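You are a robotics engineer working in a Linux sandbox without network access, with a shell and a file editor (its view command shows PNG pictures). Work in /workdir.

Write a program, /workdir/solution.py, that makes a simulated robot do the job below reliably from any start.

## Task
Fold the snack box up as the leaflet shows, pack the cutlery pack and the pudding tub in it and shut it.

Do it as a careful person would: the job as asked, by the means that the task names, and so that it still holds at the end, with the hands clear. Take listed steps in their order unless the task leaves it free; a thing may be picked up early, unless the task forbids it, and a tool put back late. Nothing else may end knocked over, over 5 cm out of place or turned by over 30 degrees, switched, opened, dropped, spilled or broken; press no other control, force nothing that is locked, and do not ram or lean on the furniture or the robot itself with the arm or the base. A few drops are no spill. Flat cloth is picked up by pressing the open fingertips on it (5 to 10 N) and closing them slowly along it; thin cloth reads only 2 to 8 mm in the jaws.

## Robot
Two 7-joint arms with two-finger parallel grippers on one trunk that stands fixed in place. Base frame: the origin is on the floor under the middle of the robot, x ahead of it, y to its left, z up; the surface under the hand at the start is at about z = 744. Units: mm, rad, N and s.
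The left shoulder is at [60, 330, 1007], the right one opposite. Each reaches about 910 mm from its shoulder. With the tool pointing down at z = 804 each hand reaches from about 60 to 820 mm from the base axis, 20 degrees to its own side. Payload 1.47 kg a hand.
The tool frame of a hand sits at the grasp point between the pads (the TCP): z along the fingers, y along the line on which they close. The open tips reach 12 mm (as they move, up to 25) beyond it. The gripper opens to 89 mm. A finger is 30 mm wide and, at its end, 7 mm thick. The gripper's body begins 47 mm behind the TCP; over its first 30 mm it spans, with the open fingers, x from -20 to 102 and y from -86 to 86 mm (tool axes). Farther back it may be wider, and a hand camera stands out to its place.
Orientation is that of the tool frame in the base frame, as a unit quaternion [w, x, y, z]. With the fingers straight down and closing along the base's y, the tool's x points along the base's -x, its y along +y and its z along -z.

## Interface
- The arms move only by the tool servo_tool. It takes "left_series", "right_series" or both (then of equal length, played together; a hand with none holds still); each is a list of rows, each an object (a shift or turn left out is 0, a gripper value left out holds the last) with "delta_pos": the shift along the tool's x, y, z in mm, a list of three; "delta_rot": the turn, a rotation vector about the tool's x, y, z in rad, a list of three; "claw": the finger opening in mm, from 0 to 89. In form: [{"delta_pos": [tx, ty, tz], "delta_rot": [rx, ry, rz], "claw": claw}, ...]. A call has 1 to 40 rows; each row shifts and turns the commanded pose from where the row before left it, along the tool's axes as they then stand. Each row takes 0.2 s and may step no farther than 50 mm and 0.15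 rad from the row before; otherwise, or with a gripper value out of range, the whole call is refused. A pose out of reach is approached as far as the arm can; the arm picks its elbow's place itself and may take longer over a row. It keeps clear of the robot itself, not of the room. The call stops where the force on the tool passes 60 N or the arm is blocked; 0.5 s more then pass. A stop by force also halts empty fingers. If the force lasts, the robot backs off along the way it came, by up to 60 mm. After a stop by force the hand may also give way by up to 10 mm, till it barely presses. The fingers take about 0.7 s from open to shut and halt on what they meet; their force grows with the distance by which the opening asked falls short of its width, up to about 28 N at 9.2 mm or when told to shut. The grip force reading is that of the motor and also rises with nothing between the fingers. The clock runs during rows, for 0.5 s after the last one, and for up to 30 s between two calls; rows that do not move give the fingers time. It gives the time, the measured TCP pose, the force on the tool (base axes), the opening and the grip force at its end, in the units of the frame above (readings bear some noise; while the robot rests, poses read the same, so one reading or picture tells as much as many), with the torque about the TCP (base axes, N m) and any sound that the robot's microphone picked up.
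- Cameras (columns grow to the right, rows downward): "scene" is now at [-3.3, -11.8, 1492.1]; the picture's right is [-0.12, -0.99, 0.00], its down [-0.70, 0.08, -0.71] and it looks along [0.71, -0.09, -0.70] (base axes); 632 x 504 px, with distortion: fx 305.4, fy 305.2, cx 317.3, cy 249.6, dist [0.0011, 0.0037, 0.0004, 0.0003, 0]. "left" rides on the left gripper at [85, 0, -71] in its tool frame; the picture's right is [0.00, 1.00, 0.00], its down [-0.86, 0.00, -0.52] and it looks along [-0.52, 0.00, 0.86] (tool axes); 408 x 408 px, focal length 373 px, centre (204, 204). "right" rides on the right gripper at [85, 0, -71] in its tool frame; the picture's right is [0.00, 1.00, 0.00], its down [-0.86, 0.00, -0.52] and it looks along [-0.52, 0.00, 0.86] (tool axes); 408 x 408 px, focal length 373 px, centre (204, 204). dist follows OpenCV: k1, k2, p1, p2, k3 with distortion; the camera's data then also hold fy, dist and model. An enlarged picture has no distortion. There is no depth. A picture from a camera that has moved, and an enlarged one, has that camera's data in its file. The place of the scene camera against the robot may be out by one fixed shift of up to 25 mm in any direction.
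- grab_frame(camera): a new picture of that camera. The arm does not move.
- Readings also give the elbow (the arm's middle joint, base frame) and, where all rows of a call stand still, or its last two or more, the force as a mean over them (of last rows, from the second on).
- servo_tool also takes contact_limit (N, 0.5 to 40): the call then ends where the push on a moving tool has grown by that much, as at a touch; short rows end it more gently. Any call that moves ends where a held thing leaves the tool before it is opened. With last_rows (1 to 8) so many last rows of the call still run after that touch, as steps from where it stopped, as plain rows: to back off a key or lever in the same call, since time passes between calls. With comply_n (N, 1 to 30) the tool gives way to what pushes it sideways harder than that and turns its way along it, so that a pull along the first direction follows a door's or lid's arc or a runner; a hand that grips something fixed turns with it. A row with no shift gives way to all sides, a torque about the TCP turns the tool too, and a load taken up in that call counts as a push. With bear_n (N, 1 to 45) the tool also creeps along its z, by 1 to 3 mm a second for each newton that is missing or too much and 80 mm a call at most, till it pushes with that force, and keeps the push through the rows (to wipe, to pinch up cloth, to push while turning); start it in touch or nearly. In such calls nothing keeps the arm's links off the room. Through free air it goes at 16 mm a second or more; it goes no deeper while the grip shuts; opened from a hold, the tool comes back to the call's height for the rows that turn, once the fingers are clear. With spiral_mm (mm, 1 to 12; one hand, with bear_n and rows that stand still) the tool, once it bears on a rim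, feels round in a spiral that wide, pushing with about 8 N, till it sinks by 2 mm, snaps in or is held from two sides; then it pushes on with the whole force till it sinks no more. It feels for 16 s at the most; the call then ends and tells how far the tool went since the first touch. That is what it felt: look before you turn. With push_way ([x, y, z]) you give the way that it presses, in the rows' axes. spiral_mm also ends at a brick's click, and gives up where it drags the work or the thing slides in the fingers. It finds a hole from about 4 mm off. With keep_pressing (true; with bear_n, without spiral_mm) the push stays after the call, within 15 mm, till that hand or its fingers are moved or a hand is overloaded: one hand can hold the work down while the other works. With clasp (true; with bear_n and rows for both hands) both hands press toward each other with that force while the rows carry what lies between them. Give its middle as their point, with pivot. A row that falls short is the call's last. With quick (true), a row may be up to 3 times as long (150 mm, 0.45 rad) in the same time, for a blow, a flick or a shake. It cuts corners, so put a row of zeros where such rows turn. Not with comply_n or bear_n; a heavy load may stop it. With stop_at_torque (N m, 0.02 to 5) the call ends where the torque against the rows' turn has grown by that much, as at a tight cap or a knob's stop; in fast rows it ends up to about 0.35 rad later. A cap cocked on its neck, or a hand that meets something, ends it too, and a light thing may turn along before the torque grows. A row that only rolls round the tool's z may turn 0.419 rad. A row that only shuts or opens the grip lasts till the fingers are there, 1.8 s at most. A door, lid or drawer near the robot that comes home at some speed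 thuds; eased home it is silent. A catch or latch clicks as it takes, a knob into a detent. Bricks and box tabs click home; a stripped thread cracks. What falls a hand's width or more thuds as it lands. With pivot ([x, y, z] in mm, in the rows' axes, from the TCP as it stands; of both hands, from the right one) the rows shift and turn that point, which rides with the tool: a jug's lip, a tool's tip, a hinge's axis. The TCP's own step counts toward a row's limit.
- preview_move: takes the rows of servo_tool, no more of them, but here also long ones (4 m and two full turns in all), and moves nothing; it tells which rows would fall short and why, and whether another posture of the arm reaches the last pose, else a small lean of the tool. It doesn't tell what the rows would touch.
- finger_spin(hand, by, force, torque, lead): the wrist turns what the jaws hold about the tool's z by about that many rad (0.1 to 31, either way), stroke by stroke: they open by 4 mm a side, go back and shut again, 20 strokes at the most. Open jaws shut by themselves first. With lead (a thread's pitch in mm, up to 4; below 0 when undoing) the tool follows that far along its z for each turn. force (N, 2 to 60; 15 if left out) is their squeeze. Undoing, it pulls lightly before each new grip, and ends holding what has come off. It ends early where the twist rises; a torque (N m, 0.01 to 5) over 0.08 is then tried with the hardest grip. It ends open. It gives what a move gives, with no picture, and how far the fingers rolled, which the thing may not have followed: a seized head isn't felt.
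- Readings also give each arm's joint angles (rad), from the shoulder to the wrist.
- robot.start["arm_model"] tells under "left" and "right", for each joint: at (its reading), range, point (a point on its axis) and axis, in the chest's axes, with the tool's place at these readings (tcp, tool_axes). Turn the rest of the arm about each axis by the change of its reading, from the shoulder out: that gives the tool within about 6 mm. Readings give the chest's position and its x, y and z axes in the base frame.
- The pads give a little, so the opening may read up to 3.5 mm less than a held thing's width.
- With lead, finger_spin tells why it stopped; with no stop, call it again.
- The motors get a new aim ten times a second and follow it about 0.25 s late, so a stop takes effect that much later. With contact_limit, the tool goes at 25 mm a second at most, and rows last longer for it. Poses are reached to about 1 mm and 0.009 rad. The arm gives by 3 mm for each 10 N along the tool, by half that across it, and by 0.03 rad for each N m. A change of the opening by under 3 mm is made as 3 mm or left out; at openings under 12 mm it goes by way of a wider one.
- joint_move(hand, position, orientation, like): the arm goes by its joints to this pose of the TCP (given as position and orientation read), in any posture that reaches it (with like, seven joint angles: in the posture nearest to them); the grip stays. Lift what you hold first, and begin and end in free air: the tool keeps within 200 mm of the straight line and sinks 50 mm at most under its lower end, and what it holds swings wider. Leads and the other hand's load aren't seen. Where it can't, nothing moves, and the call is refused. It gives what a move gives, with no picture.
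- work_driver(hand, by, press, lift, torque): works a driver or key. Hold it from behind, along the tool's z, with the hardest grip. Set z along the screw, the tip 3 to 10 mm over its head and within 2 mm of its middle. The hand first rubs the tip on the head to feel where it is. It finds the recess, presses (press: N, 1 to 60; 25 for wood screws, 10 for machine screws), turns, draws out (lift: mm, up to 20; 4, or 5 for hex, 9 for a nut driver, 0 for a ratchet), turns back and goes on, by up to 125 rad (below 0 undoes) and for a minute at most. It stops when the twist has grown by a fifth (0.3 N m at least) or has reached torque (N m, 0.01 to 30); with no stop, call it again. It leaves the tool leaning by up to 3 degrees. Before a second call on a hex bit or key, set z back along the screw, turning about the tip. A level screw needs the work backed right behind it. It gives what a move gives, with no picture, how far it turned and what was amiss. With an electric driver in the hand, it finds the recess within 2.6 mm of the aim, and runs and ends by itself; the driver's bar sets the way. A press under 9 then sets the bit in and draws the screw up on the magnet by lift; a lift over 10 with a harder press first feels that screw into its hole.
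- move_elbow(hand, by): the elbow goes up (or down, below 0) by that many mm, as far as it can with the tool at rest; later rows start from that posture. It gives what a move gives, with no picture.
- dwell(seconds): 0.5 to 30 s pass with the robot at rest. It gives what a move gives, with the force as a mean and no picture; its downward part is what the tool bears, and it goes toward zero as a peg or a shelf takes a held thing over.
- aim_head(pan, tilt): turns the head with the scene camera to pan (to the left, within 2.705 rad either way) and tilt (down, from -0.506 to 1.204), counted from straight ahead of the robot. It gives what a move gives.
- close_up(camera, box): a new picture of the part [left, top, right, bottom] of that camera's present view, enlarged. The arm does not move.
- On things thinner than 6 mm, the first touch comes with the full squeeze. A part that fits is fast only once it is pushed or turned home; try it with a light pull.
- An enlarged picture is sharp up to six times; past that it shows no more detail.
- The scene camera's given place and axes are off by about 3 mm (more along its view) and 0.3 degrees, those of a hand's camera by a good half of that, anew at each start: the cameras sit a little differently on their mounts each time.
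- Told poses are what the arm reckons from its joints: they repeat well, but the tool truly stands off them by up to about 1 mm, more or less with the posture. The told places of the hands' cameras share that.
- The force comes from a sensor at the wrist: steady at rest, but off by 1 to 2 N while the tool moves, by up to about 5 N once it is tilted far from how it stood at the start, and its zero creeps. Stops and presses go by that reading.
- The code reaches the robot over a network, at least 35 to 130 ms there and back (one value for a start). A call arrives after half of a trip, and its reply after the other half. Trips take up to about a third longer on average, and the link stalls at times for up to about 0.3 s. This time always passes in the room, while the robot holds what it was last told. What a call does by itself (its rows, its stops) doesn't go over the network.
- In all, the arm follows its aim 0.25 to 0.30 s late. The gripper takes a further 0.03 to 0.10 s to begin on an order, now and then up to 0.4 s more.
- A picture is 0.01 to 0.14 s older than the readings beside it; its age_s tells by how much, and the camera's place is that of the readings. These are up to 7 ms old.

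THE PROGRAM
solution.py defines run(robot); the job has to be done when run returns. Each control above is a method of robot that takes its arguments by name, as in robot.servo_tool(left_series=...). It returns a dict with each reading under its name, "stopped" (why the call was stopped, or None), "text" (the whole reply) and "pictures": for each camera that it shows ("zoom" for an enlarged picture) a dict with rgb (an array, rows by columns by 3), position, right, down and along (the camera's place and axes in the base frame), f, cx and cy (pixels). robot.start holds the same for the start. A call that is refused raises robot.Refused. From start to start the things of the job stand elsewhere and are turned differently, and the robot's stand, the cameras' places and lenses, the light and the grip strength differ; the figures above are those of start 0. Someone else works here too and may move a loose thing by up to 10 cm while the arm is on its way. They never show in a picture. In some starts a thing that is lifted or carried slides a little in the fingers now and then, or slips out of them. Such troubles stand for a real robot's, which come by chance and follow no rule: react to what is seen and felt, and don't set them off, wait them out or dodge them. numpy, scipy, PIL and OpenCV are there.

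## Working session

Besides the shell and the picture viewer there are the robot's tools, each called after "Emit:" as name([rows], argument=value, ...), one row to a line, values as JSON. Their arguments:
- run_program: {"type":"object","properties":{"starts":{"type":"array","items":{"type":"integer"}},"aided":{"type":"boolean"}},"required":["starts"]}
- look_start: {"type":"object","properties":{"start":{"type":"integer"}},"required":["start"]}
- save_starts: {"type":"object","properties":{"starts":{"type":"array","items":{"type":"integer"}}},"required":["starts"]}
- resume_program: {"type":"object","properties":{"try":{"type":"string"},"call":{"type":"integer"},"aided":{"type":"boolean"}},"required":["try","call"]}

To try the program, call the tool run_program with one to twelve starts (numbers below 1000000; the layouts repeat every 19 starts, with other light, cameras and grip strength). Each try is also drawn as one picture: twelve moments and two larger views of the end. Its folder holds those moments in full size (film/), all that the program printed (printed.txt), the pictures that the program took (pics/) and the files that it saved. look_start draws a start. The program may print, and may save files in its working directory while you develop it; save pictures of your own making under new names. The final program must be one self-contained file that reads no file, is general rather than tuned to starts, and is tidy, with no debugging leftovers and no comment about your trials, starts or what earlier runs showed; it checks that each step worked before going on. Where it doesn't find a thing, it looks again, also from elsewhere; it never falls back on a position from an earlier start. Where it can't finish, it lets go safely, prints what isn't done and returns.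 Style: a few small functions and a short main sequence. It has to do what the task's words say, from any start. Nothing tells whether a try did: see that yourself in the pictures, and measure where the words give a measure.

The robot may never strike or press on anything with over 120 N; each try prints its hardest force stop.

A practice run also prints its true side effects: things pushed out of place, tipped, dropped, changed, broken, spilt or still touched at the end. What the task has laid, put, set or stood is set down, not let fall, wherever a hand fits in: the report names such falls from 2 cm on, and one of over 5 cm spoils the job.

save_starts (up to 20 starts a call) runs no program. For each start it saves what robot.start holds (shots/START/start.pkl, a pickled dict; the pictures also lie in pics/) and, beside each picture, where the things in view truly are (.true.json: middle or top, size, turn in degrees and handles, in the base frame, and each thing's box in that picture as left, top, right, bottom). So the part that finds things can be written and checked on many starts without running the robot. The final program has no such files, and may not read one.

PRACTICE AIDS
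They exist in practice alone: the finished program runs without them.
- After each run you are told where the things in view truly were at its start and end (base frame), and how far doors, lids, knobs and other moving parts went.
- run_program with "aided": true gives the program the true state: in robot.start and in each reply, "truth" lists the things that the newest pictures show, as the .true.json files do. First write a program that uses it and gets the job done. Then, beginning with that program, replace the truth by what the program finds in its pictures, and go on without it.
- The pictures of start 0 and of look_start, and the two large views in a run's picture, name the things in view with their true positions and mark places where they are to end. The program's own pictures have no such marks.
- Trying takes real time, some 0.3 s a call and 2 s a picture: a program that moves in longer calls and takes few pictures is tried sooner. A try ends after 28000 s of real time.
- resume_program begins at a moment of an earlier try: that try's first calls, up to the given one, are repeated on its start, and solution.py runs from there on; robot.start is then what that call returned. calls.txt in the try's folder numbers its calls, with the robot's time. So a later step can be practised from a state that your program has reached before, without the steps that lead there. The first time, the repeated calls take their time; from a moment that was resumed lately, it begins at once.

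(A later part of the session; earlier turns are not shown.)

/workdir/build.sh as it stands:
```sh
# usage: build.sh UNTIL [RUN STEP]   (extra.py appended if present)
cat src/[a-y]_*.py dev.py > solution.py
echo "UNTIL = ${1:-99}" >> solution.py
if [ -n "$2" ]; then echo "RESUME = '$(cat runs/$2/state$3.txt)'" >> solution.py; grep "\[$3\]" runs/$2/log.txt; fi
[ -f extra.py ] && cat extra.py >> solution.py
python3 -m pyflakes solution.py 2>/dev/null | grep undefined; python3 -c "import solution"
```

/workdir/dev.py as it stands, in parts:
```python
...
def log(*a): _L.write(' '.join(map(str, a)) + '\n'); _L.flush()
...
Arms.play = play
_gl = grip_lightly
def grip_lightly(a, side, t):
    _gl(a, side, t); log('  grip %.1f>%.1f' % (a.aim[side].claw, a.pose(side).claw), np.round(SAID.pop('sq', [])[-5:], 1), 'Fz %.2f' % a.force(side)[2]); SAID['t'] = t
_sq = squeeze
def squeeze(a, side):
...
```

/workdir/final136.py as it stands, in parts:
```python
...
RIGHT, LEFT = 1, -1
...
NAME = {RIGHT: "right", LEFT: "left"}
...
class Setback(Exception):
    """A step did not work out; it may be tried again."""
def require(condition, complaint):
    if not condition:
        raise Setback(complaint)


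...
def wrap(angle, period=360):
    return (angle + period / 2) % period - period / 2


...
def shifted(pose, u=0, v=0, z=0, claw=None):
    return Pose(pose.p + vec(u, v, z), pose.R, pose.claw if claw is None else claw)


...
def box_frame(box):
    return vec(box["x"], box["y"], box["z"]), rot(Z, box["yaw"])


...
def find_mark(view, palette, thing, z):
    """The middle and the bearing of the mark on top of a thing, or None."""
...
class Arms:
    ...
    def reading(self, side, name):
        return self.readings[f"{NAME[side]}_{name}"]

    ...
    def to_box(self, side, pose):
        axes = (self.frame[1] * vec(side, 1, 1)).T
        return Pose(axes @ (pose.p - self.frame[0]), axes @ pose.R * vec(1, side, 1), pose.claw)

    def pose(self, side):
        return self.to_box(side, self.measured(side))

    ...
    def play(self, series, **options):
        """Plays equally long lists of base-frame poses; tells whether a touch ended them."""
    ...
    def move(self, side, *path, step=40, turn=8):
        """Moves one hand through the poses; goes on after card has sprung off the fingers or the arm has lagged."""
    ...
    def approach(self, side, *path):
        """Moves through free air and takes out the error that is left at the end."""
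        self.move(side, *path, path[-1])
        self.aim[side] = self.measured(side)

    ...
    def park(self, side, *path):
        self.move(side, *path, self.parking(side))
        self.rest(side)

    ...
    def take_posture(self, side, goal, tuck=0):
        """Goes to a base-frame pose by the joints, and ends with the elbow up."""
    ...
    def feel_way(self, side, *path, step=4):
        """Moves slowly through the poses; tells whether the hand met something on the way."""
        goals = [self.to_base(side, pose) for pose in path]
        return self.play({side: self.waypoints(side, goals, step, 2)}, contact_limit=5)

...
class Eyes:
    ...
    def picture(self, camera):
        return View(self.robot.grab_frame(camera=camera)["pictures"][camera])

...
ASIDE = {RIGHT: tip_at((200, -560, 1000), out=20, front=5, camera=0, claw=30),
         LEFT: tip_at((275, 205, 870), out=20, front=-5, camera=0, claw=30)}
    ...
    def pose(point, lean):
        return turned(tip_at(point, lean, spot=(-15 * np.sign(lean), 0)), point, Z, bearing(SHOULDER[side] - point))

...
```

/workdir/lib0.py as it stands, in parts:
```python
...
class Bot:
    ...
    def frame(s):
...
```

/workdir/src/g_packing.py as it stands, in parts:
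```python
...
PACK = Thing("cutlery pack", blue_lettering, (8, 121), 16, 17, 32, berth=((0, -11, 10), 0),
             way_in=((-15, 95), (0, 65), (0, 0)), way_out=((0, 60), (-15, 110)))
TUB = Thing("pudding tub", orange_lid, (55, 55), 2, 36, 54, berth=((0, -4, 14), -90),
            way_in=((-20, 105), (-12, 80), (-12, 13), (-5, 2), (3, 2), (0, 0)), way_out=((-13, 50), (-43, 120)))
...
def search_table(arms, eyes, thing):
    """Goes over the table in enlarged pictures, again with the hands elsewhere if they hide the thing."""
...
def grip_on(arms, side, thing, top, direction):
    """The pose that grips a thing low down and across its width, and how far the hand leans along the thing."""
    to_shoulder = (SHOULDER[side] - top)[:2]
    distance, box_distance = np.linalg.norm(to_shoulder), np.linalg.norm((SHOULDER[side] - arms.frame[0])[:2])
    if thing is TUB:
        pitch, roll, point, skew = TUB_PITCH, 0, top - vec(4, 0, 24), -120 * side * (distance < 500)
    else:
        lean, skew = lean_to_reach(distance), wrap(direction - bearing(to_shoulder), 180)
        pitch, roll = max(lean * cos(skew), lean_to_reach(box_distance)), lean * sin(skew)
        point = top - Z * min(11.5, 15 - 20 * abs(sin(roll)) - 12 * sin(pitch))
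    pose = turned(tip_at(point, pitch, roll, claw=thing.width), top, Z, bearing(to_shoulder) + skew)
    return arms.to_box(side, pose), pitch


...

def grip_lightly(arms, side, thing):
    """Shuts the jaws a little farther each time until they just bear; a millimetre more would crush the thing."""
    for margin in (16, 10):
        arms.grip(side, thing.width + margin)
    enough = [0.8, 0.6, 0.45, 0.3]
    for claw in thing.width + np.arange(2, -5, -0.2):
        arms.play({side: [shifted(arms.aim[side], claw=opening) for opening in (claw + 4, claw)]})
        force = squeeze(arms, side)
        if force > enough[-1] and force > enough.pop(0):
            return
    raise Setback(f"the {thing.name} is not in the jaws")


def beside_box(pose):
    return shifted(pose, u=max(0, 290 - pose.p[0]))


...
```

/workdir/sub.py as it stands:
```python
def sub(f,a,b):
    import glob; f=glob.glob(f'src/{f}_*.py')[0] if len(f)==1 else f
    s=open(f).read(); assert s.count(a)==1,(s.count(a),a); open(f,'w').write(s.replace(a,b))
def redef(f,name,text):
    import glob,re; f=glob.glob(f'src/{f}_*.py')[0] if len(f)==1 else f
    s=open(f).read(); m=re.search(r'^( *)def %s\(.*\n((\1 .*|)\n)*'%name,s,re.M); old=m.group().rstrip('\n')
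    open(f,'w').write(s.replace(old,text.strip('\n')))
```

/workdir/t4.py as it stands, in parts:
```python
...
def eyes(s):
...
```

Emit:
resume_program(try="141_start218", call=198, aided=true)

```text
start 218: the program ran to its end; ended at 234 s after 2 calls; force stops 0; side effects: none; picture: runs/143_start218/film.png
truly, at the start (base frame, mm): snack box middle [439.0, -170.0, 742.0], turned -31.0 degrees; cutlery pack middle [537.0, 278.0, 758.0], turned 154.0 degrees; snack box inside top [441.0, -166.0, 743.0], turned -31.0 degrees; pudding tub middle [401.0, 256.0, 767.0], turned 66.0 degrees; snack box right inner wall middle [609.0, -271.0, 742.0], turned to 0.0 degrees (shut 90.0, open 0.0); snack box right wall top middle [581.0, -254.0, 742.0], turned to -0.0 degrees (shut 90.0, open 0.0); snack box right outer wall middle [553.0, -237.0, 742.0], turned to -0.0 degrees (shut 90.0, open 0.0); snack box right front ear middle [501.0, -309.0, 742.0], turned to -0.0 degrees (shut 90.0, open 0.0); snack box right back ear middle [591.0, -158.0, 742.0], turned to 0.0 degrees (shut 90.0, open 0.0); snack box front wall middle [393.0, -247.0, 742.0], turned to 0.0 degrees (shut 90.0, open 0.0); white kitchen board middle [489.0, 255.0, 745.0], turned 66.0 degrees; snack box back wall middle [485.0, -93.0, 742.0], turned to -0.0 degrees (shut 90.0, open 0.0); snack box right lid wing middle [630.0, -75.0, 742.0], turned to 0.0 degrees (shut 90.0, open 0.0); snack box left lid wing middle [431.0, 44.0, 742.0], turned to 0.0 degrees (shut 90.0, open 0.0); snack box tuck flap middle [574.0, 56.0, 742.0], turned to -0.0 degrees (shut 90.0, open 0.0); snack box lid middle [530.0, -17.0, 742.0], turned to 0.0 degrees (shut 90.0, open 0.0)
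truly, at the end (base frame, mm): snack box middle [439.0, -170.0, 742.0], turned -31.0 degrees; cutlery pack middle [539.0, 279.0, 758.0], turned 154.0 degrees; snack box inside top [441.0, -166.0, 743.0], turned -31.0 degrees; pudding tub middle [430.0, 266.0, 767.0], turned 66.0 degrees; white kitchen board middle [489.0, 255.0, 745.0], turned 66.0 degrees; snack box left lid wing middle [431.0, 44.0, 742.0], turned to 0.0 degrees (shut 90.0, open 0.0); snack box tuck flap middle [574.0, 56.0, 742.0], turned to 0.0 degrees (shut 90.0, open 0.0); snack box left back ear middle [377.0, -31.0, 742.0], turned to 0.0 degrees (shut 90.0, open 0.0); snack box lid middle [530.0, -17.0, 742.0], turned to 0.0 degrees (shut 90.0, open 0.0); snack box left inner wall middle [269.0, -69.0, 742.0], turned to -0.0 degrees (shut 90.0, open 0.0); snack box front wall middle [394.0, -246.0, 742.0], turned to 0.0 degrees (shut 90.0, open 0.0); snack box left wall top middle [297.0, -85.0, 742.0], turned to -0.0 degrees (shut 90.0, open 0.0); snack box back wall middle [485.0, -93.0, 742.0], turned to -0.0 degrees (shut 90.0, open 0.0); snack box right front ear middle [501.0, -309.0, 742.0], turned to 0.0 degrees (shut 90.0, open 0.0); snack box left outer wall middle [326.0, -102.0, 742.0], turned to 0.0 degrees (shut 90.0, open 0.0); snack box right outer wall middle [553.0, -237.0, 742.0], turned to 0.0 degrees (shut 90.0, open 0.0)
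truly, parts that move: snack box right inner wall turns from 90 (shut) to 0 (open) degrees: 0 at the start, 0 to 0 on the way, -0 at the end; snack box right wall top turns from 90 (shut) to 0 (open) degrees: -0 at the start, -0 to -0 on the way, -0 at the end; snack box right outer wall turns from 90 (shut) to 0 (open) degrees: -0 at the start, -0 to -0 on the way, 0 at the end; snack box right front ear turns from 90 (shut) to 0 (open) degrees: -0 at the start, -0 to -0 on the way, 0 at the end; snack box right back ear turns from 90 (shut) to 0 (open) degrees: 0 at the start, 0 to 0 on the way, 0 at the end; snack box front wall turns from 90 (shut) to 0 (open) degrees: 0 at the start, 0 to 0 on the way, 0 at the end; snack box back wall turns from 90 (shut) to 0 (open) degrees: -0 at the start, -0 to -0 on the way, -0 at the end; snack box right lid wing turns from 90 (shut) to 0 (open) degrees: 0 at the start, 0 to 0 on the way, 0 at the end
```

```bash
cd /workdir && d=$(ls -d runs/143_*); cat $d/log.txt; cat runs/137_start210/printed.txt; ls runs/137_start210/pics/*left.png; sed -n '/^def tip_at/,/^$/p' src/*.py
```

```text
R [403.6 249.6 826.4] [[-0.27  0.95 -0.15]
 [ 0.84  0.3   0.45]
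 [ 0.47 -0.   -0.88]] [0.159, 0.105, 0.276, 2.363, -0.436, 1.072, 2.606] [0.3, 0.0, 0.5] ([430.0, 266.0, 767.0], array([-21.3,  30.3,  55.9]), 0) t: 232.5
left_position: [403.6, 249.6, 826.4]
left_orientation: [-0.197, 0.572, 0.783, 0.142]
left_wrist_force: [0.3, 0.0, 0.5]
left_ft_torque: [-0.04, 0.03, 0.02]
left_gripper_width: 85.5
left_grasp_force: 0.2
left_joint angles: [0.159, 0.105, 0.276, 2.363, -0.436, 1.072, 2.606]
left_elbow: [138.1,
[403.5 249.8 826.2]
Trying to pack the pudding tub: a finger landed on the pudding tub.
The snack box is folded, packed and shut.
runs/137_start210/pics/000_left.png
runs/137_start210/pics/321_left.png
runs/137_start210/pics/387_left.png
runs/137_start210/pics/409_left.png
def tip_at(point, out=0, front=0, camera=180, claw=0, spot=(0, 0)):
    """The pose that puts a spot (tool x, y) of the fingertips at a point, the hand leaning out and to the front."""
    R = rot(X, front) @ rot(Y, out) @ upright(camera)
    length = math.sqrt(55 ** 2 - (claw / 2 - 9) ** 2) - 29.8
    return Pose(vec(*point) - R @ vec(*spot, length), R, claw)
```

```bash
cd /workdir && cat > extra.py <<'E'
def griptest(arms, eyes):
    arms.frame = box_frame({**eyes.box,'yaw':-95}); side=LEFT
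    for thing in (PACK, TUB):
        found = search_table(arms, eyes, thing); arms.park(side); o=''; wide = thing.width + 32
        grip, pitch = grip_on(arms, side, thing, *found)
        for h in (170, 48):
            arms.approach(side, shifted(grip, z=h, claw=wide))
            f = find_mark(eyes.picture('left'), eyes.palette, thing, found[0][2]); T=arms.robot.T.get(thing.name)
            o+=' h%d %s'%(h, f and T and (np.round(f[0][:2]-T['centre'][:2],1), round(wrap(f[1]-T['yaw'],180)), T['centre']))
            found = f or found; grip, pitch = grip_on(arms, side, thing, *found)
        log('R',o); o=''
        if thing is PACK: arms.move(side, shifted(grip, z=170, claw=wide)); continue
        arms.approach(side, shifted(grip, z=45, claw=wide)); arms.feel_way(side, shifted(grip, claw=wide))
        for c in (70,64): arms.grip(side,c)
        lost=felt=0
        for ask in np.arange(55.4,52.3,-.2):
            o+='\n  %.1f:'%ask
            for back in (4,4.25,4.5,4.75,7,12):
                arms.play({side: [shifted(arms.aim[side], claw=c) for c in (ask + back, ask)]}); f0=arms.reading(side,'grasp_force')
                f=_sq(arms,side); o+=' %d/%d%s'%(round(10*arms.pose(side).claw-500),round(10*f),'!%d'%f0 if f0>f+1 else '')
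                felt+=f>.4; lost=(lost+1)*(f<.25)
            if felt>5 and lost>5: break
        log('R',o); arms.grip(side, wide); arms.move(side,shifted(grip,z=100,claw=wide))
STEPS=STEPS[:2]+(('g',griptest),)
E
sh build.sh
```

```text
(no output)
```

Emit:
run_program(starts=[212,218,52,42], aided=true)

```text
start 212: the program ran to its end; ended at 535 s after 426 calls; force stops 0; side effects: none; picture: runs/144_start212/film.png
truly, at the start (base frame, mm): snack box middle [547.0, -224.0, 734.0], turned -104.0 degrees; cutlery pack middle [583.0, 107.0, 750.0], turned -34.0 degrees; snack box inside top [551.0, -225.0, 735.0], turned -104.0 degrees; pudding tub middle [720.0, 110.0, 759.0], turned -122.0 degrees; snack box right front ear middle [432.0, -324.0, 734.0], turned to -0.0 degrees (shut 90.0, open 0.0); snack box right outer wall middle [516.0, -352.0, 734.0], turned to -0.0 degrees (shut 90.0, open 0.0); snack box right wall top middle [508.0, -385.0, 734.0], turned to -0.0 degrees (shut 90.0, open 0.0); snack box front wall middle [461.0, -203.0, 734.0], turned to 0.0 degrees (shut 90.0, open 0.0); snack box right inner wall middle [500.0, -416.0, 734.0], turned to 0.0 degrees (shut 90.0, open 0.0); white kitchen board middle [634.0, 123.0, 737.0], turned -122.0 degrees; snack box left front ear middle [492.0, -82.0, 734.0], turned to -0.0 degrees (shut 90.0, open 0.0); snack box left inner wall middle [595.0, -32.0, 734.0], turned to 0.0 degrees (shut 90.0, open 0.0); snack box left wall top middle [587.0, -64.0, 734.0], turned to 0.0 degrees (shut 90.0, open 0.0); snack box right back ear middle [603.0, -366.0, 734.0], turned to 0.0 degrees (shut 90.0, open 0.0); snack box left outer wall middle [579.0, -96.0, 734.0],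 turned to -0.0 degrees (shut 90.0, open 0.0); snack box back wall middle [634.0, -245.0, 734.0], turned to -0.0 degrees (shut 90.0, open 0.0)
truly, at the end (base frame, mm): snack box middle [548.0, -224.0, 735.0], turned -104.0 degrees; cutlery pack middle [583.0, 107.0, 750.0], turned -34.0 degrees; snack box inside top [552.0, -225.0, 736.0], turned -104.0 degrees; pudding tub middle [666.0, 114.0, 759.0], turned -119.0 degrees; white kitchen board middle [634.0, 123.0, 737.0], turned -122.0 degrees; snack box left inner wall middle [595.0, -31.0, 735.0], turned to -0.0 degrees (shut 90.0, open 0.0); snack box left wall top middle [587.0, -63.0, 735.0], turned to -0.0 degrees (shut 90.0, open 0.0); snack box left back ear middle [663.0, -124.0, 735.0], turned to 0.0 degrees (shut 90.0, open 0.0); snack box left outer wall middle [579.0, -96.0, 735.0], turned to 0.0 degrees (shut 90.0, open 0.0); snack box left lid wing middle [750.0, -154.0, 735.0], turned to 0.0 degrees (shut 90.0, open 0.0); snack box left front ear middle [492.0, -82.0, 735.0], turned to 0.0 degrees (shut 90.0, open 0.0); snack box back wall middle [635.0, -245.0, 735.0], turned to -0.0 degrees (shut 90.0, open 0.0); snack box lid middle [720.0, -266.0, 734.0], turned to 0.0 degrees (shut 90.0, open 0.0); snack box front wall middle [461.0, -203.0, 735.0], turned to 0.0 degrees (shut 90.0, open 0.0); snack box tuck flap middle [803.0, -287.0, 734.0], turned to -0.0 degrees (shut 90.0, open 0.0); snack box right inner wall middle [500.0, -416.0, 735.0], turned to -0.0 degrees (shut 90.0, open 0.0)
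truly, parts that move: snack box right front ear turns from 90 (shut) to 0 (open) degrees: -0 at the start, -0 to -0 on the way, 0 at the end; snack box right outer wall turns from 90 (shut) to 0 (open) degrees: -0 at the start, -0 to -0 on the way, 0 at the end; snack box right wall top turns from 90 (shut) to 0 (open) degrees: -0 at the start, -0 to -0 on the way, -0 at the end; snack box front wall turns from 90 (shut) to 0 (open) degrees: 0 at the start, 0 to 0 on the way, 0 at the end; snack box right inner wall turns from 90 (shut) to 0 (open) degrees: 0 at the start, 0 to 0 on the way, -0 at the end; snack box left front ear turns from 90 (shut) to 0 (open) degrees: -0 at the start, -0 to -0 on the way, 0 at the end; snack box left inner wall turns from 90 (shut) to 0 (open) degrees: 0 at the start, 0 to 0 on the way, -0 at the end; snack box left wall top turns from 90 (shut) to 0 (open) degrees: 0 at the start, 0 to 0 on the way, -0 at the end

start 218: the program ran to its end; ended at 306 s after 262 calls; force stops 0; side effects: none; picture: runs/144_start218/film.png
truly, at the start (base frame, mm): snack box middle [439.0, -170.0, 742.0], turned -31.0 degrees; cutlery pack middle [537.0, 278.0, 758.0], turned 154.0 degrees; snack box inside top [441.0, -166.0, 743.0], turned -31.0 degrees; pudding tub middle [401.0, 256.0, 767.0], turned 66.0 degrees; snack box right inner wall middle [609.0, -271.0, 742.0], turned to 0.0 degrees (shut 90.0, open 0.0); snack box right wall top middle [581.0, -254.0, 742.0], turned to -0.0 degrees (shut 90.0, open 0.0); snack box right outer wall middle [553.0, -237.0, 742.0], turned to -0.0 degrees (shut 90.0, open 0.0); snack box right front ear middle [501.0, -309.0, 742.0], turned to -0.0 degrees (shut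 90.0, open 0.0); snack box right back ear middle [591.0, -158.0, 742.0], turned to 0.0 degrees (shut 90.0, open 0.0); snack box front wall middle [393.0, -247.0, 742.0], turned to 0.0 degrees (shut 90.0, open 0.0); white kitchen board middle [489.0, 255.0, 745.0], turned 66.0 degrees; snack box back wall middle [485.0, -93.0, 742.0], turned to -0.0 degrees (shut 90.0, open 0.0); snack box right lid wing middle [630.0, -75.0, 742.0], turned to 0.0 degrees (shut 90.0, open 0.0); snack box left lid wing middle [431.0, 44.0, 742.0], turned to 0.0 degrees (shut 90.0, open 0.0); snack box tuck flap middle [574.0, 56.0, 742.0], turned to -0.0 degrees (shut 90.0, open 0.0); snack box lid middle [530.0, -17.0, 742.0], turned to 0.0 degrees (shut 90.0, open 0.0)
truly, at the end (base frame, mm): snack box middle [439.0, -170.0, 742.0], turned -31.0 degrees; cutlery pack middle [537.0, 278.0, 758.0], turned 154.0 degrees; snack box inside top [441.0, -166.0, 743.0], turned -31.0 degrees; pudding tub middle [402.0, 257.0, 767.0], turned 67.0 degrees; white kitchen board middle [489.0, 255.0, 745.0], turned 66.0 degrees; snack box left lid wing middle [431.0, 44.0, 742.0], turned to 0.0 degrees (shut 90.0, open 0.0); snack box tuck flap middle [574.0, 56.0, 742.0], turned to 0.0 degrees (shut 90.0, open 0.0); snack box left back ear middle [377.0, -31.0, 742.0], turned to 0.0 degrees (shut 90.0, open 0.0); snack box lid middle [530.0, -17.0, 742.0], turned to -0.0 degrees (shut 90.0, open 0.0); snack box front wall middle [394.0, -246.0, 742.0], turned to 0.0 degrees (shut 90.0, open 0.0); snack box right front ear middle [501.0, -309.0, 742.0], turned to 0.0 degrees (shut 90.0, open 0.0); snack box left inner wall middle [269.0, -69.0, 742.0], turned to -0.0 degrees (shut 90.0, open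 0.0); snack box left wall top middle [297.0, -85.0, 742.0], turned to -0.0 degrees (shut 90.0, open 0.0); snack box back wall middle [485.0, -93.0, 742.0], turned to -0.0 degrees (shut 90.0, open 0.0); snack box left outer wall middle [326.0, -102.0, 742.0], turned to 0.0 degrees (shut 90.0, open 0.0); snack box left front ear middle [287.0, -182.0, 742.0], turned to 0.0 degrees (shut 90.0, open 0.0)
truly, parts that move: snack box right inner wall turns from 90 (shut) to 0 (open) degrees: 0 at the start, 0 to 0 on the way, -0 at the end; snack box right wall top turns from 90 (shut) to 0 (open) degrees: -0 at the start, -0 to -0 on the way, -0 at the end; snack box right outer wall turns from 90 (shut) to 0 (open) degrees: -0 at the start, -0 to -0 on the way, 0 at the end; snack box right front ear turns from 90 (shut) to 0 (open) degrees: -0 at the start, -0 to -0 on the way, 0 at the end; snack box right back ear turns from 90 (shut) to 0 (open) degrees: 0 at the start, 0 to 0 on the way, 0 at the end; snack box front wall turns from 90 (shut) to 0 (open) degrees: 0 at the start, 0 to 0 on the way, 0 at the end; snack box back wall turns from 90 (shut) to 0 (open) degrees: -0 at the start, -0 to -0 on the way, -0 at the end; snack box right lid wing turns from 90 (shut) to 0 (open) degrees: 0 at the start, 0 to 0 on the way, 0 at the end

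start 52: the program ran to its end; ended at 313 s after 251 calls; force stops 0; side effects: none; picture: runs/144_start52/film.png
truly, at the start (base frame, mm): snack box middle [593.0, -206.0, 749.0], turned -66.0 degrees; cutlery pack middle [722.0, 286.0, 764.0], turned 115.0 degrees; snack box inside top [597.0, -204.0, 750.0], turned -66.0 degrees; pudding tub middle [603.0, 354.0, 774.0], turned 27.0 degrees; snack box left front ear middle [462.0, -128.0, 749.0], turned to -0.0 degrees (shut 90.0, open 0.0); snack box front wall middle [511.0, -242.0, 749.0], turned to 0.0 degrees (shut 90.0, open 0.0); snack box left outer wall middle [539.0, -85.0, 749.0], turned to -0.0 degrees (shut 90.0, open 0.0); snack box left wall top middle [525.0, -55.0, 749.0], turned to 0.0 degrees (shut 90.0, open 0.0); snack box left inner wall middle [512.0, -25.0, 749.0], turned to 0.0 degrees (shut 90.0, open 0.0); snack box left back ear middle [622.0, -56.0, 749.0], turned to 0.0 degrees (shut 90.0, open 0.0); snack box right front ear middle [564.0, -355.0, 749.0], turned to -0.0 degrees (shut 90.0, open 0.0); snack box back wall middle [675.0, -169.0, 749.0], turned to -0.0 degrees (shut 90.0, open 0.0); white kitchen board middle [671.0, 299.0, 752.0], turned 27.0 degrees; snack box right outer wall middle [647.0, -326.0, 749.0], turned to -0.0 degrees (shut 90.0, open 0.0); snack box right wall top middle [661.0, -356.0, 749.0], turned to -0.0 degrees (shut 90.0, open 0.0); snack box left lid wing middle [709.0, -26.0, 749.0], turned to 0.0 degrees (shut 90.0, open 0.0)
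truly, at the end (base frame, mm): snack box middle [594.0, -205.0, 749.0], turned -66.0 degrees; cutlery pack middle [723.0, 286.0, 764.0], turned 115.0 degrees; snack box inside top [597.0, -203.0, 750.0], turned -66.0 degrees; pudding tub middle [605.0, 353.0, 774.0], turned 27.0 degrees; white kitchen board middle [671.0, 299.0, 752.0], turned 27.0 degrees; snack box right front ear middle [565.0, -354.0, 749.0], turned to 0.0 degrees (shut 90.0, open 0.0); snack box front wall middle [512.0, -241.0, 749.0], turned to 0.0 degrees (shut 90.0, open 0.0); snack box right outer wall middle [648.0, -325.0, 749.0], turned to 0.0 degrees (shut 90.0, open 0.0); snack box right wall top middle [662.0, -356.0, 749.0], turned to -0.0 degrees (shut 90.0, open 0.0); snack box right inner wall middle [675.0, -386.0, 749.0], turned to -0.0 degrees (shut 90.0, open 0.0); snack box left inner wall middle [513.0, -24.0, 749.0], turned to -0.0 degrees (shut 90.0, open 0.0); snack box left lid wing middle [710.0, -26.0, 749.0], turned to 0.0 degrees (shut 90.0, open 0.0); snack box right back ear middle [725.0, -282.0, 749.0], turned to 0.0 degrees (shut 90.0, open 0.0); snack box left back ear middle [623.0, -55.0, 749.0], turned to 0.0 degrees (shut 90.0, open 0.0); snack box left wall top middle [526.0, -54.0, 749.0], turned to -0.0 degrees (shut 90.0, open 0.0); snack box left front ear middle [463.0, -127.0, 749.0], turned to 0.0 degrees (shut 90.0, open 0.0)
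truly, parts that move: snack box left front ear turns from 90 (shut) to 0 (open) degrees: -0 at the start, -0 to -0 on the way, 0 at the end; snack box front wall turns from 90 (shut) to 0 (open) degrees: 0 at the start, 0 to 0 on the way, 0 at the end; snack box left outer wall turns from 90 (shut) to 0 (open) degrees: -0 at the start, -0 to -0 on the way, -0 at the end; snack box left wall top turns from 90 (shut) to 0 (open) degrees: 0 at the start, 0 to 0 on the way, -0 at the end; snack box left inner wall turns from 90 (shut) to 0 (open) degrees: 0 at the start, 0 to 0 on the way, -0 at the end; snack box left back ear turns from 90 (shut) to 0 (open) degrees: 0 at the start, 0 to 0 on the way, 0 at the end; snack box right front ear turns from 90 (shut) to 0 (open) degrees: -0 at the start, -0 to -0 on the way, 0 at the end; snack box back wall turns from 90 (shut) to 0 (open) degrees: -0 at the start, -0 to -0 on the way, -0 at the end

start 42: the program ran to its end; ended at 349 s after 282 calls; force stops 0; side effects: none; picture: runs/144_start42/film.png
truly, at the start (base frame, mm): snack box middle [521.0, -176.0, 735.0], turned -95.0 degrees; cutlery pack middle [557.0, 112.0, 750.0], turned -25.0 degrees; snack box inside top [525.0, -177.0, 736.0], turned -95.0 degrees; pudding tub middle [692.0, 136.0, 760.0], turned -113.0 degrees; snack box right wall top middle [505.0, -341.0, 735.0], turned to 0.0 degrees (shut 90.0, open 0.0); snack box right outer wall middle [508.0, -308.0, 735.0], turned to -0.0 degrees (shut 90.0, open 0.0); snack box right inner wall middle [502.0, -373.0, 735.0], turned to 0.0 degrees (shut 90.0, open 0.0); snack box right back ear middle [596.0, -308.0, 735.0], turned to 0.0 degrees (shut 90.0, open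 0.0); snack box right front ear middle [421.0, -292.0, 735.0], turned to -0.0 degrees (shut 90.0, open 0.0); white kitchen board middle [605.0, 135.0, 738.0], turned -113.0 degrees; snack box left inner wall middle [539.0, 21.0, 735.0], turned to 0.0 degrees (shut 90.0, open 0.0); snack box right lid wing middle [688.0, -309.0, 735.0], turned to 0.0 degrees (shut 90.0, open 0.0); snack box back wall middle [610.0, -185.0, 735.0], turned to -0.0 degrees (shut 90.0, open 0.0); snack box left wall top middle [536.0, -12.0, 735.0], turned to 0.0 degrees (shut 90.0, open 0.0); snack box left front ear middle [445.0, -44.0, 735.0], turned to -0.0 degrees (shut 90.0, open 0.0); snack box front wall middle [432.0, -168.0, 735.0], turned to 0.0 degrees (shut 90.0, open 0.0)
truly, at the end (base frame, mm): snack box middle [522.0, -175.0, 735.0], turned -96.0 degrees; cutlery pack middle [557.0, 112.0, 750.0], turned -25.0 degrees; snack box inside top [526.0, -175.0, 736.0], turned -96.0 degrees; pudding tub middle [694.0, 137.0, 760.0], turned -116.0 degrees; white kitchen board middle [605.0, 135.0, 738.0], turned -113.0 degrees; snack box left inner wall middle [541.0, 22.0, 735.0], turned to -0.0 degrees (shut 90.0, open 0.0); snack box left back ear middle [621.0, -59.0, 735.0], turned to 0.0 degrees (shut 90.0, open 0.0); snack box left wall top middle [538.0, -10.0, 735.0], turned to -0.0 degrees (shut 90.0, open 0.0); snack box left lid wing middle [711.0, -77.0, 735.0], turned to 0.0 degrees (shut 90.0, open 0.0); snack box left outer wall middle [534.0, -43.0, 735.0], turned to 0.0 degrees (shut 90.0, open 0.0); snack box left front ear middle [446.0, -42.0, 735.0], turned to 0.0 degrees (shut 90.0, open 0.0); snack box back wall middle [611.0, -183.0, 735.0], turned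 to -0.0 degrees (shut 90.0, open 0.0); snack box lid middle [699.0, -192.0, 735.0], turned to 0.0 degrees (shut 90.0, open 0.0); snack box tuck flap middle [784.0, -200.0, 735.0], turned to -0.0 degrees (shut 90.0, open 0.0); snack box front wall middle [433.0, -166.0, 735.0], turned to 0.0 degrees (shut 90.0, open 0.0)
truly, parts that move: snack box right wall top turns from 90 (shut) to 0 (open) degrees: 0 at the start, 0 to 0 on the way, -0 at the end; snack box right outer wall turns from 90 (shut) to 0 (open) degrees: -0 at the start, -0 to -0 on the way, 0 at the end; snack box right inner wall turns from 90 (shut) to 0 (open) degrees: 0 at the start, 0 to 0 on the way, -0 at the end; snack box right back ear turns from 90 (shut) to 0 (open) degrees: 0 at the start, 0 to 0 on the way, 0 at the end; snack box right front ear turns from 90 (shut) to 0 (open) degrees: -0 at the start, -0 to -0 on the way, 0 at the end; snack box left inner wall turns from 90 (shut) to 0 (open) degrees: 0 at the start, 0 to 0 on the way, -0 at the end; snack box right lid wing turns from 90 (shut) to 0 (open) degrees: 0 at the start, 0 to 0 on the way, 0 at the end; snack box back wall turns from 90 (shut) to 0 (open) degrees: -0 at the start, -0 to -0 on the way, -0 at the end
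```

```bash
cd /workdir && for d in runs/144_*; do echo "== $d"; grep -v '^#\|box \|bias\|END' $d/log.txt | cut -c1-200 | head -22; done
```

```text
== runs/144_start212
R  h170 (array([-0.1,  1.3]), 0, [583.0, 107.0, 750.0]) h48 (array([0.3, 1.3]), 0, [583.0, 107.0, 750.0])
R  h170 (array([0.5, 0.2]), -32, [720.0, 110.0, 759.0]) h48 None
R 
  55.4: 54/1 54/0 54/1 54/1 54/1 54/1
  55.2: 48/0 48/1 48/0 48/1 48/1 48/1
  55.0: 48/1 48/0 48/1 45/0 45/1 48/0
  54.8: 48/1 48/0 48/1 48/0 48/1 48/1
  54.6: 48/1 48/1 48/0 48/0 48/0 48/1
  54.4: 48/1 48/1 48/1 48/1 48/1 48/0
  54.2: 41/1 41/0 35/0 35/1 35/0 35/1
  54.0: 35/1 35/1 35/1 35/1 35/1 35/1
  53.8: 41/0 41/1 41/1 41/1 41/1 41/0
  53.6: 31/0 31/0 31/1 31/1 31/1 31/0
  53.4: 31/1 31/0 31/0 31/1 31/0 31/1
  53.2: 31/0 31/1 31/0 31/0 31/1 31/1
  53.0: 31/0 31/1 31/1 31/1 31/0 31/1
  52.8: 25/1 25/1 25/0 25/1 25/1 25/0
  52.6: 25/1 25/0 25/0 25/0 25/1 25/1
  52.4: 25/0 25/0 25/0 25/1 25/1 25/0
== runs/144_start218
R  h170 (array([-1. , -1.5]), 0, [537.0, 278.0, 758.0]) h48 (array([-1.2, -0.8]), 0, [537.0, 278.0, 758.0])
R  h170 (array([ 1.7, -1.7]), 41, [401.0, 256.0, 767.0]) h48 (array([ 1.4, -1.7]), -74, [401.0, 256.0, 767.0])
  stop#221 griptest+18 stopped in row 2 (left hand): the held thing left the tool; the commanded pose is now the 
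R 
  55.4: 55/2 55/1 55/1 55/1 55/1 55/1
  55.2: 55/2 55/0 55/2 55/3 55/1 55/1
  55.0: 48/6 48/5 52/3 52/5 52/4 55/3
  54.8: 48/7 48/6 52/4 52/6 52/4 55/3
  54.6: 48/7 48/4 52/6 45/10 48/11 48/6
  54.4: 45/8 48/5 48/4 45/9 48/6 48/10
  54.2: 45/11 45/7 35/0 35/0 35/1 35/1
  54.0: 40/0 40/1 40/0 40/0 40/1 40/1
== runs/144_start42
R  h170 (array([-0.9,  2.2]), 0, [557.0, 112.0, 750.0]) h48 (array([0.4, 1.7]), 0, [557.0, 112.0, 750.0])
R  h170 (array([0. , 0.8]), -84, [692.0, 136.0, 760.0]) h48 (array([1.4, 0.8]), -84, [692.0, 136.0, 760.0])
R 
  55.4: 56/1 56/3 56/2 56/1 56/0 56/0
  55.2: 56/1 48/6 52/3 52/5 52/2 52/0
  55.0: 52/1 52/0 52/0 52/1 52/1 52/1
  54.8: 52/0 48/6 48/3 48/5 52/4 52/0
  54.6: 44/9 48/8 48/5 48/3 48/0 48/1
  54.4: 48/3 44/6 44/5 48/0!1 48/6 44/5
  54.2: 48/6 48/5 48/2 44/13 44/7 48/4
  54.0: 44/10 48/2 44/11 44/5 48/5 44/11
  53.8: 44/6 40/12 44/7 44/7 40/13 31/0!17
  53.6: 35/0 35/0 35/1 35/0 35/1 35/0
== runs/144_start52
R  h170 (array([-0.4, -0.4]), 0, [722.0, 286.0, 764.0]) h48 (array([-0.3, -1.1]), 0, [722.0, 286.0, 764.0])
R  h170 (array([ 1.4, -1. ]), 20, [603.0, 354.0, 774.0]) h48 (array([ 2.1, -0.9]), -24, [603.0, 354.0, 774.0])
  stop#218 griptest+18 stopped in row 2 (left hand): the held thing left the tool; the commanded pose is now the 
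R 
  55.4: 55/0 55/1 55/1 55/0 55/0 55/1
  55.2: 55/2 55/0 55/1 55/1 55/0 52/4
  55.0: 52/5 52/3 52/1 55/2 49/12 52/6
  54.8: 52/6 49/11 52/1 49/10 52/7 52/1
  54.6: 49/11 52/9 49/14 49/12 52/6 49/13
  54.4: 49/4 52/6 49/11 52/4 49/16 52/10
  54.2: 49/13 49/17 49/11 42/15 39/1 39/1
  54.0: 39/1 39/1 39/0 39/0 39/1 39/0
```

```bash
cd /workdir && python3 - <<'E'
from sub import *
redef('g','grip_lightly','''
def grip_lightly(arms, side, thing):
    """Shuts the jaws again and again, by a hair more once they touch: a millimetre more would crush the thing."""
    arms.grip(side, thing.width + 12)
    claw, forces = thing.width + 2, []
    while claw > thing.width - 5:
        arms.play({side: [shifted(arms.aim[side], claw=opening) for opening in (claw + 4.5, claw)]})
        forces.append(arms.reading(side, "grasp_force"))
        if forces[-1] > 0.7 and squeeze(arms, side) > 1:
            return
        claw -= 0.025 if max(forces[-3:]) > 0.3 else 0.2
    raise Setback(f"the {thing.name} is not in the jaws")
''')
sub('g','"""The pose that grips a thing low down and across its width, and how far the hand leans along the thing."""','"""The pose of the open jaws low down and across a thing's width, and how far the hand leans along the thing."""')
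sub('g','return arms.to_box(side, pose), pitch','return arms.to_box(side, shifted(pose, claw=thing.width + 32)), pitch')
redef('g','pick_up','''
def look_down(arms, eyes, side, thing, found, height):
    """Measures a thing with the hand's camera from that high over it; None if it is not there."""
    grip, _ = grip_on(arms, side, thing, *found)
    arms.approach(side, shifted(grip, z=height))
    return find_mark(eyes.picture(NAME[side]), eyes.palette, thing, found[0][2])


def home_in(arms, eyes, side, thing, found):
    """Measures a thing from above, and once more if it no longer lies there when the hand has come down."""
    found = look_down(arms, eyes, side, thing, found, 170)
    require(found, f"the {thing.name} is not under the hand")
    close = look_down(arms, eyes, side, thing, found, 48)
    if not close or np.linalg.norm(close[0] - found[0]) > 6:
        found = look_down(arms, eyes, side, thing, found, 170)
        require(found, f"the {thing.name} has gone from under the hand")
    return found


def pick_up(arms, eyes, thing):
    """Finds a thing and grips it; gives the hand and its lean."""
    found = search_table(arms, eyes, thing)
    side = RIGHT if (found[0] - arms.frame[0]) @ arms.frame[1][:, 0] > 0 else LEFT
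    grip, _ = grip_on(arms, side, thing, *found)
    arms.take_posture(-side, ASIDE[-side])
    arms.park(side)
    arms.move(side, beside_box(shifted(grip, z=170)))
    grip, pitch = grip_on(arms, side, thing, *home_in(arms, eyes, side, thing, found))
    arms.approach(side, shifted(grip, z=48), shifted(grip, z=thing.height + 8))
    if arms.feel_way(side, grip):
        require(arms.pose(side).p[2] < grip.p[2] + 4, f"a finger landed on the {thing.name}")
        arms.move(side, shifted(arms.pose(side), z=3, claw=grip.claw))
    grip_lightly(arms, side, thing)
    return side, pitch
''')
s=open('dev.py').read()
s=s.replace("""    _gl(a, side, t); log('  grip %.1f>%.1f' % (a.aim[side].claw, a.pose(side).claw),""","""    n = a.robot.n; _gl(a, side, t); log('  grip %.2f>%.1f in %d' % (a.aim[side].claw, a.pose(side).claw, a.robot.n - n),""")
s=s.replace("SHIFT = 0\n","""_ld = look_down
def look_down(a, e, side, t, found, h):
    f = _ld(a, e, side, t, found, h); T = a.robot.T.get(t.name)
    log('  down', h, f and T and np.round(f[0][:2] - T['centre'][:2], 1), f and round(np.linalg.norm(f[0] - found[0]))); return f
SHIFT = 0
""")
open('dev.py','w').write(s)
E
mv extra.py extra144.py; sh build.sh; cat src/[a-y]_*.py > final.py; python3 -m pyflakes final.py; awk 'length>120' final.py | wc -l
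```

```text
0  File "<stdin>", line 19
    """Measures a thing with the hand's camera from that high over it; None if it is not there."""
                                     ^
SyntaxError: unterminated string literal (detected at line 19)
python3.13: No module named pyflakes
```

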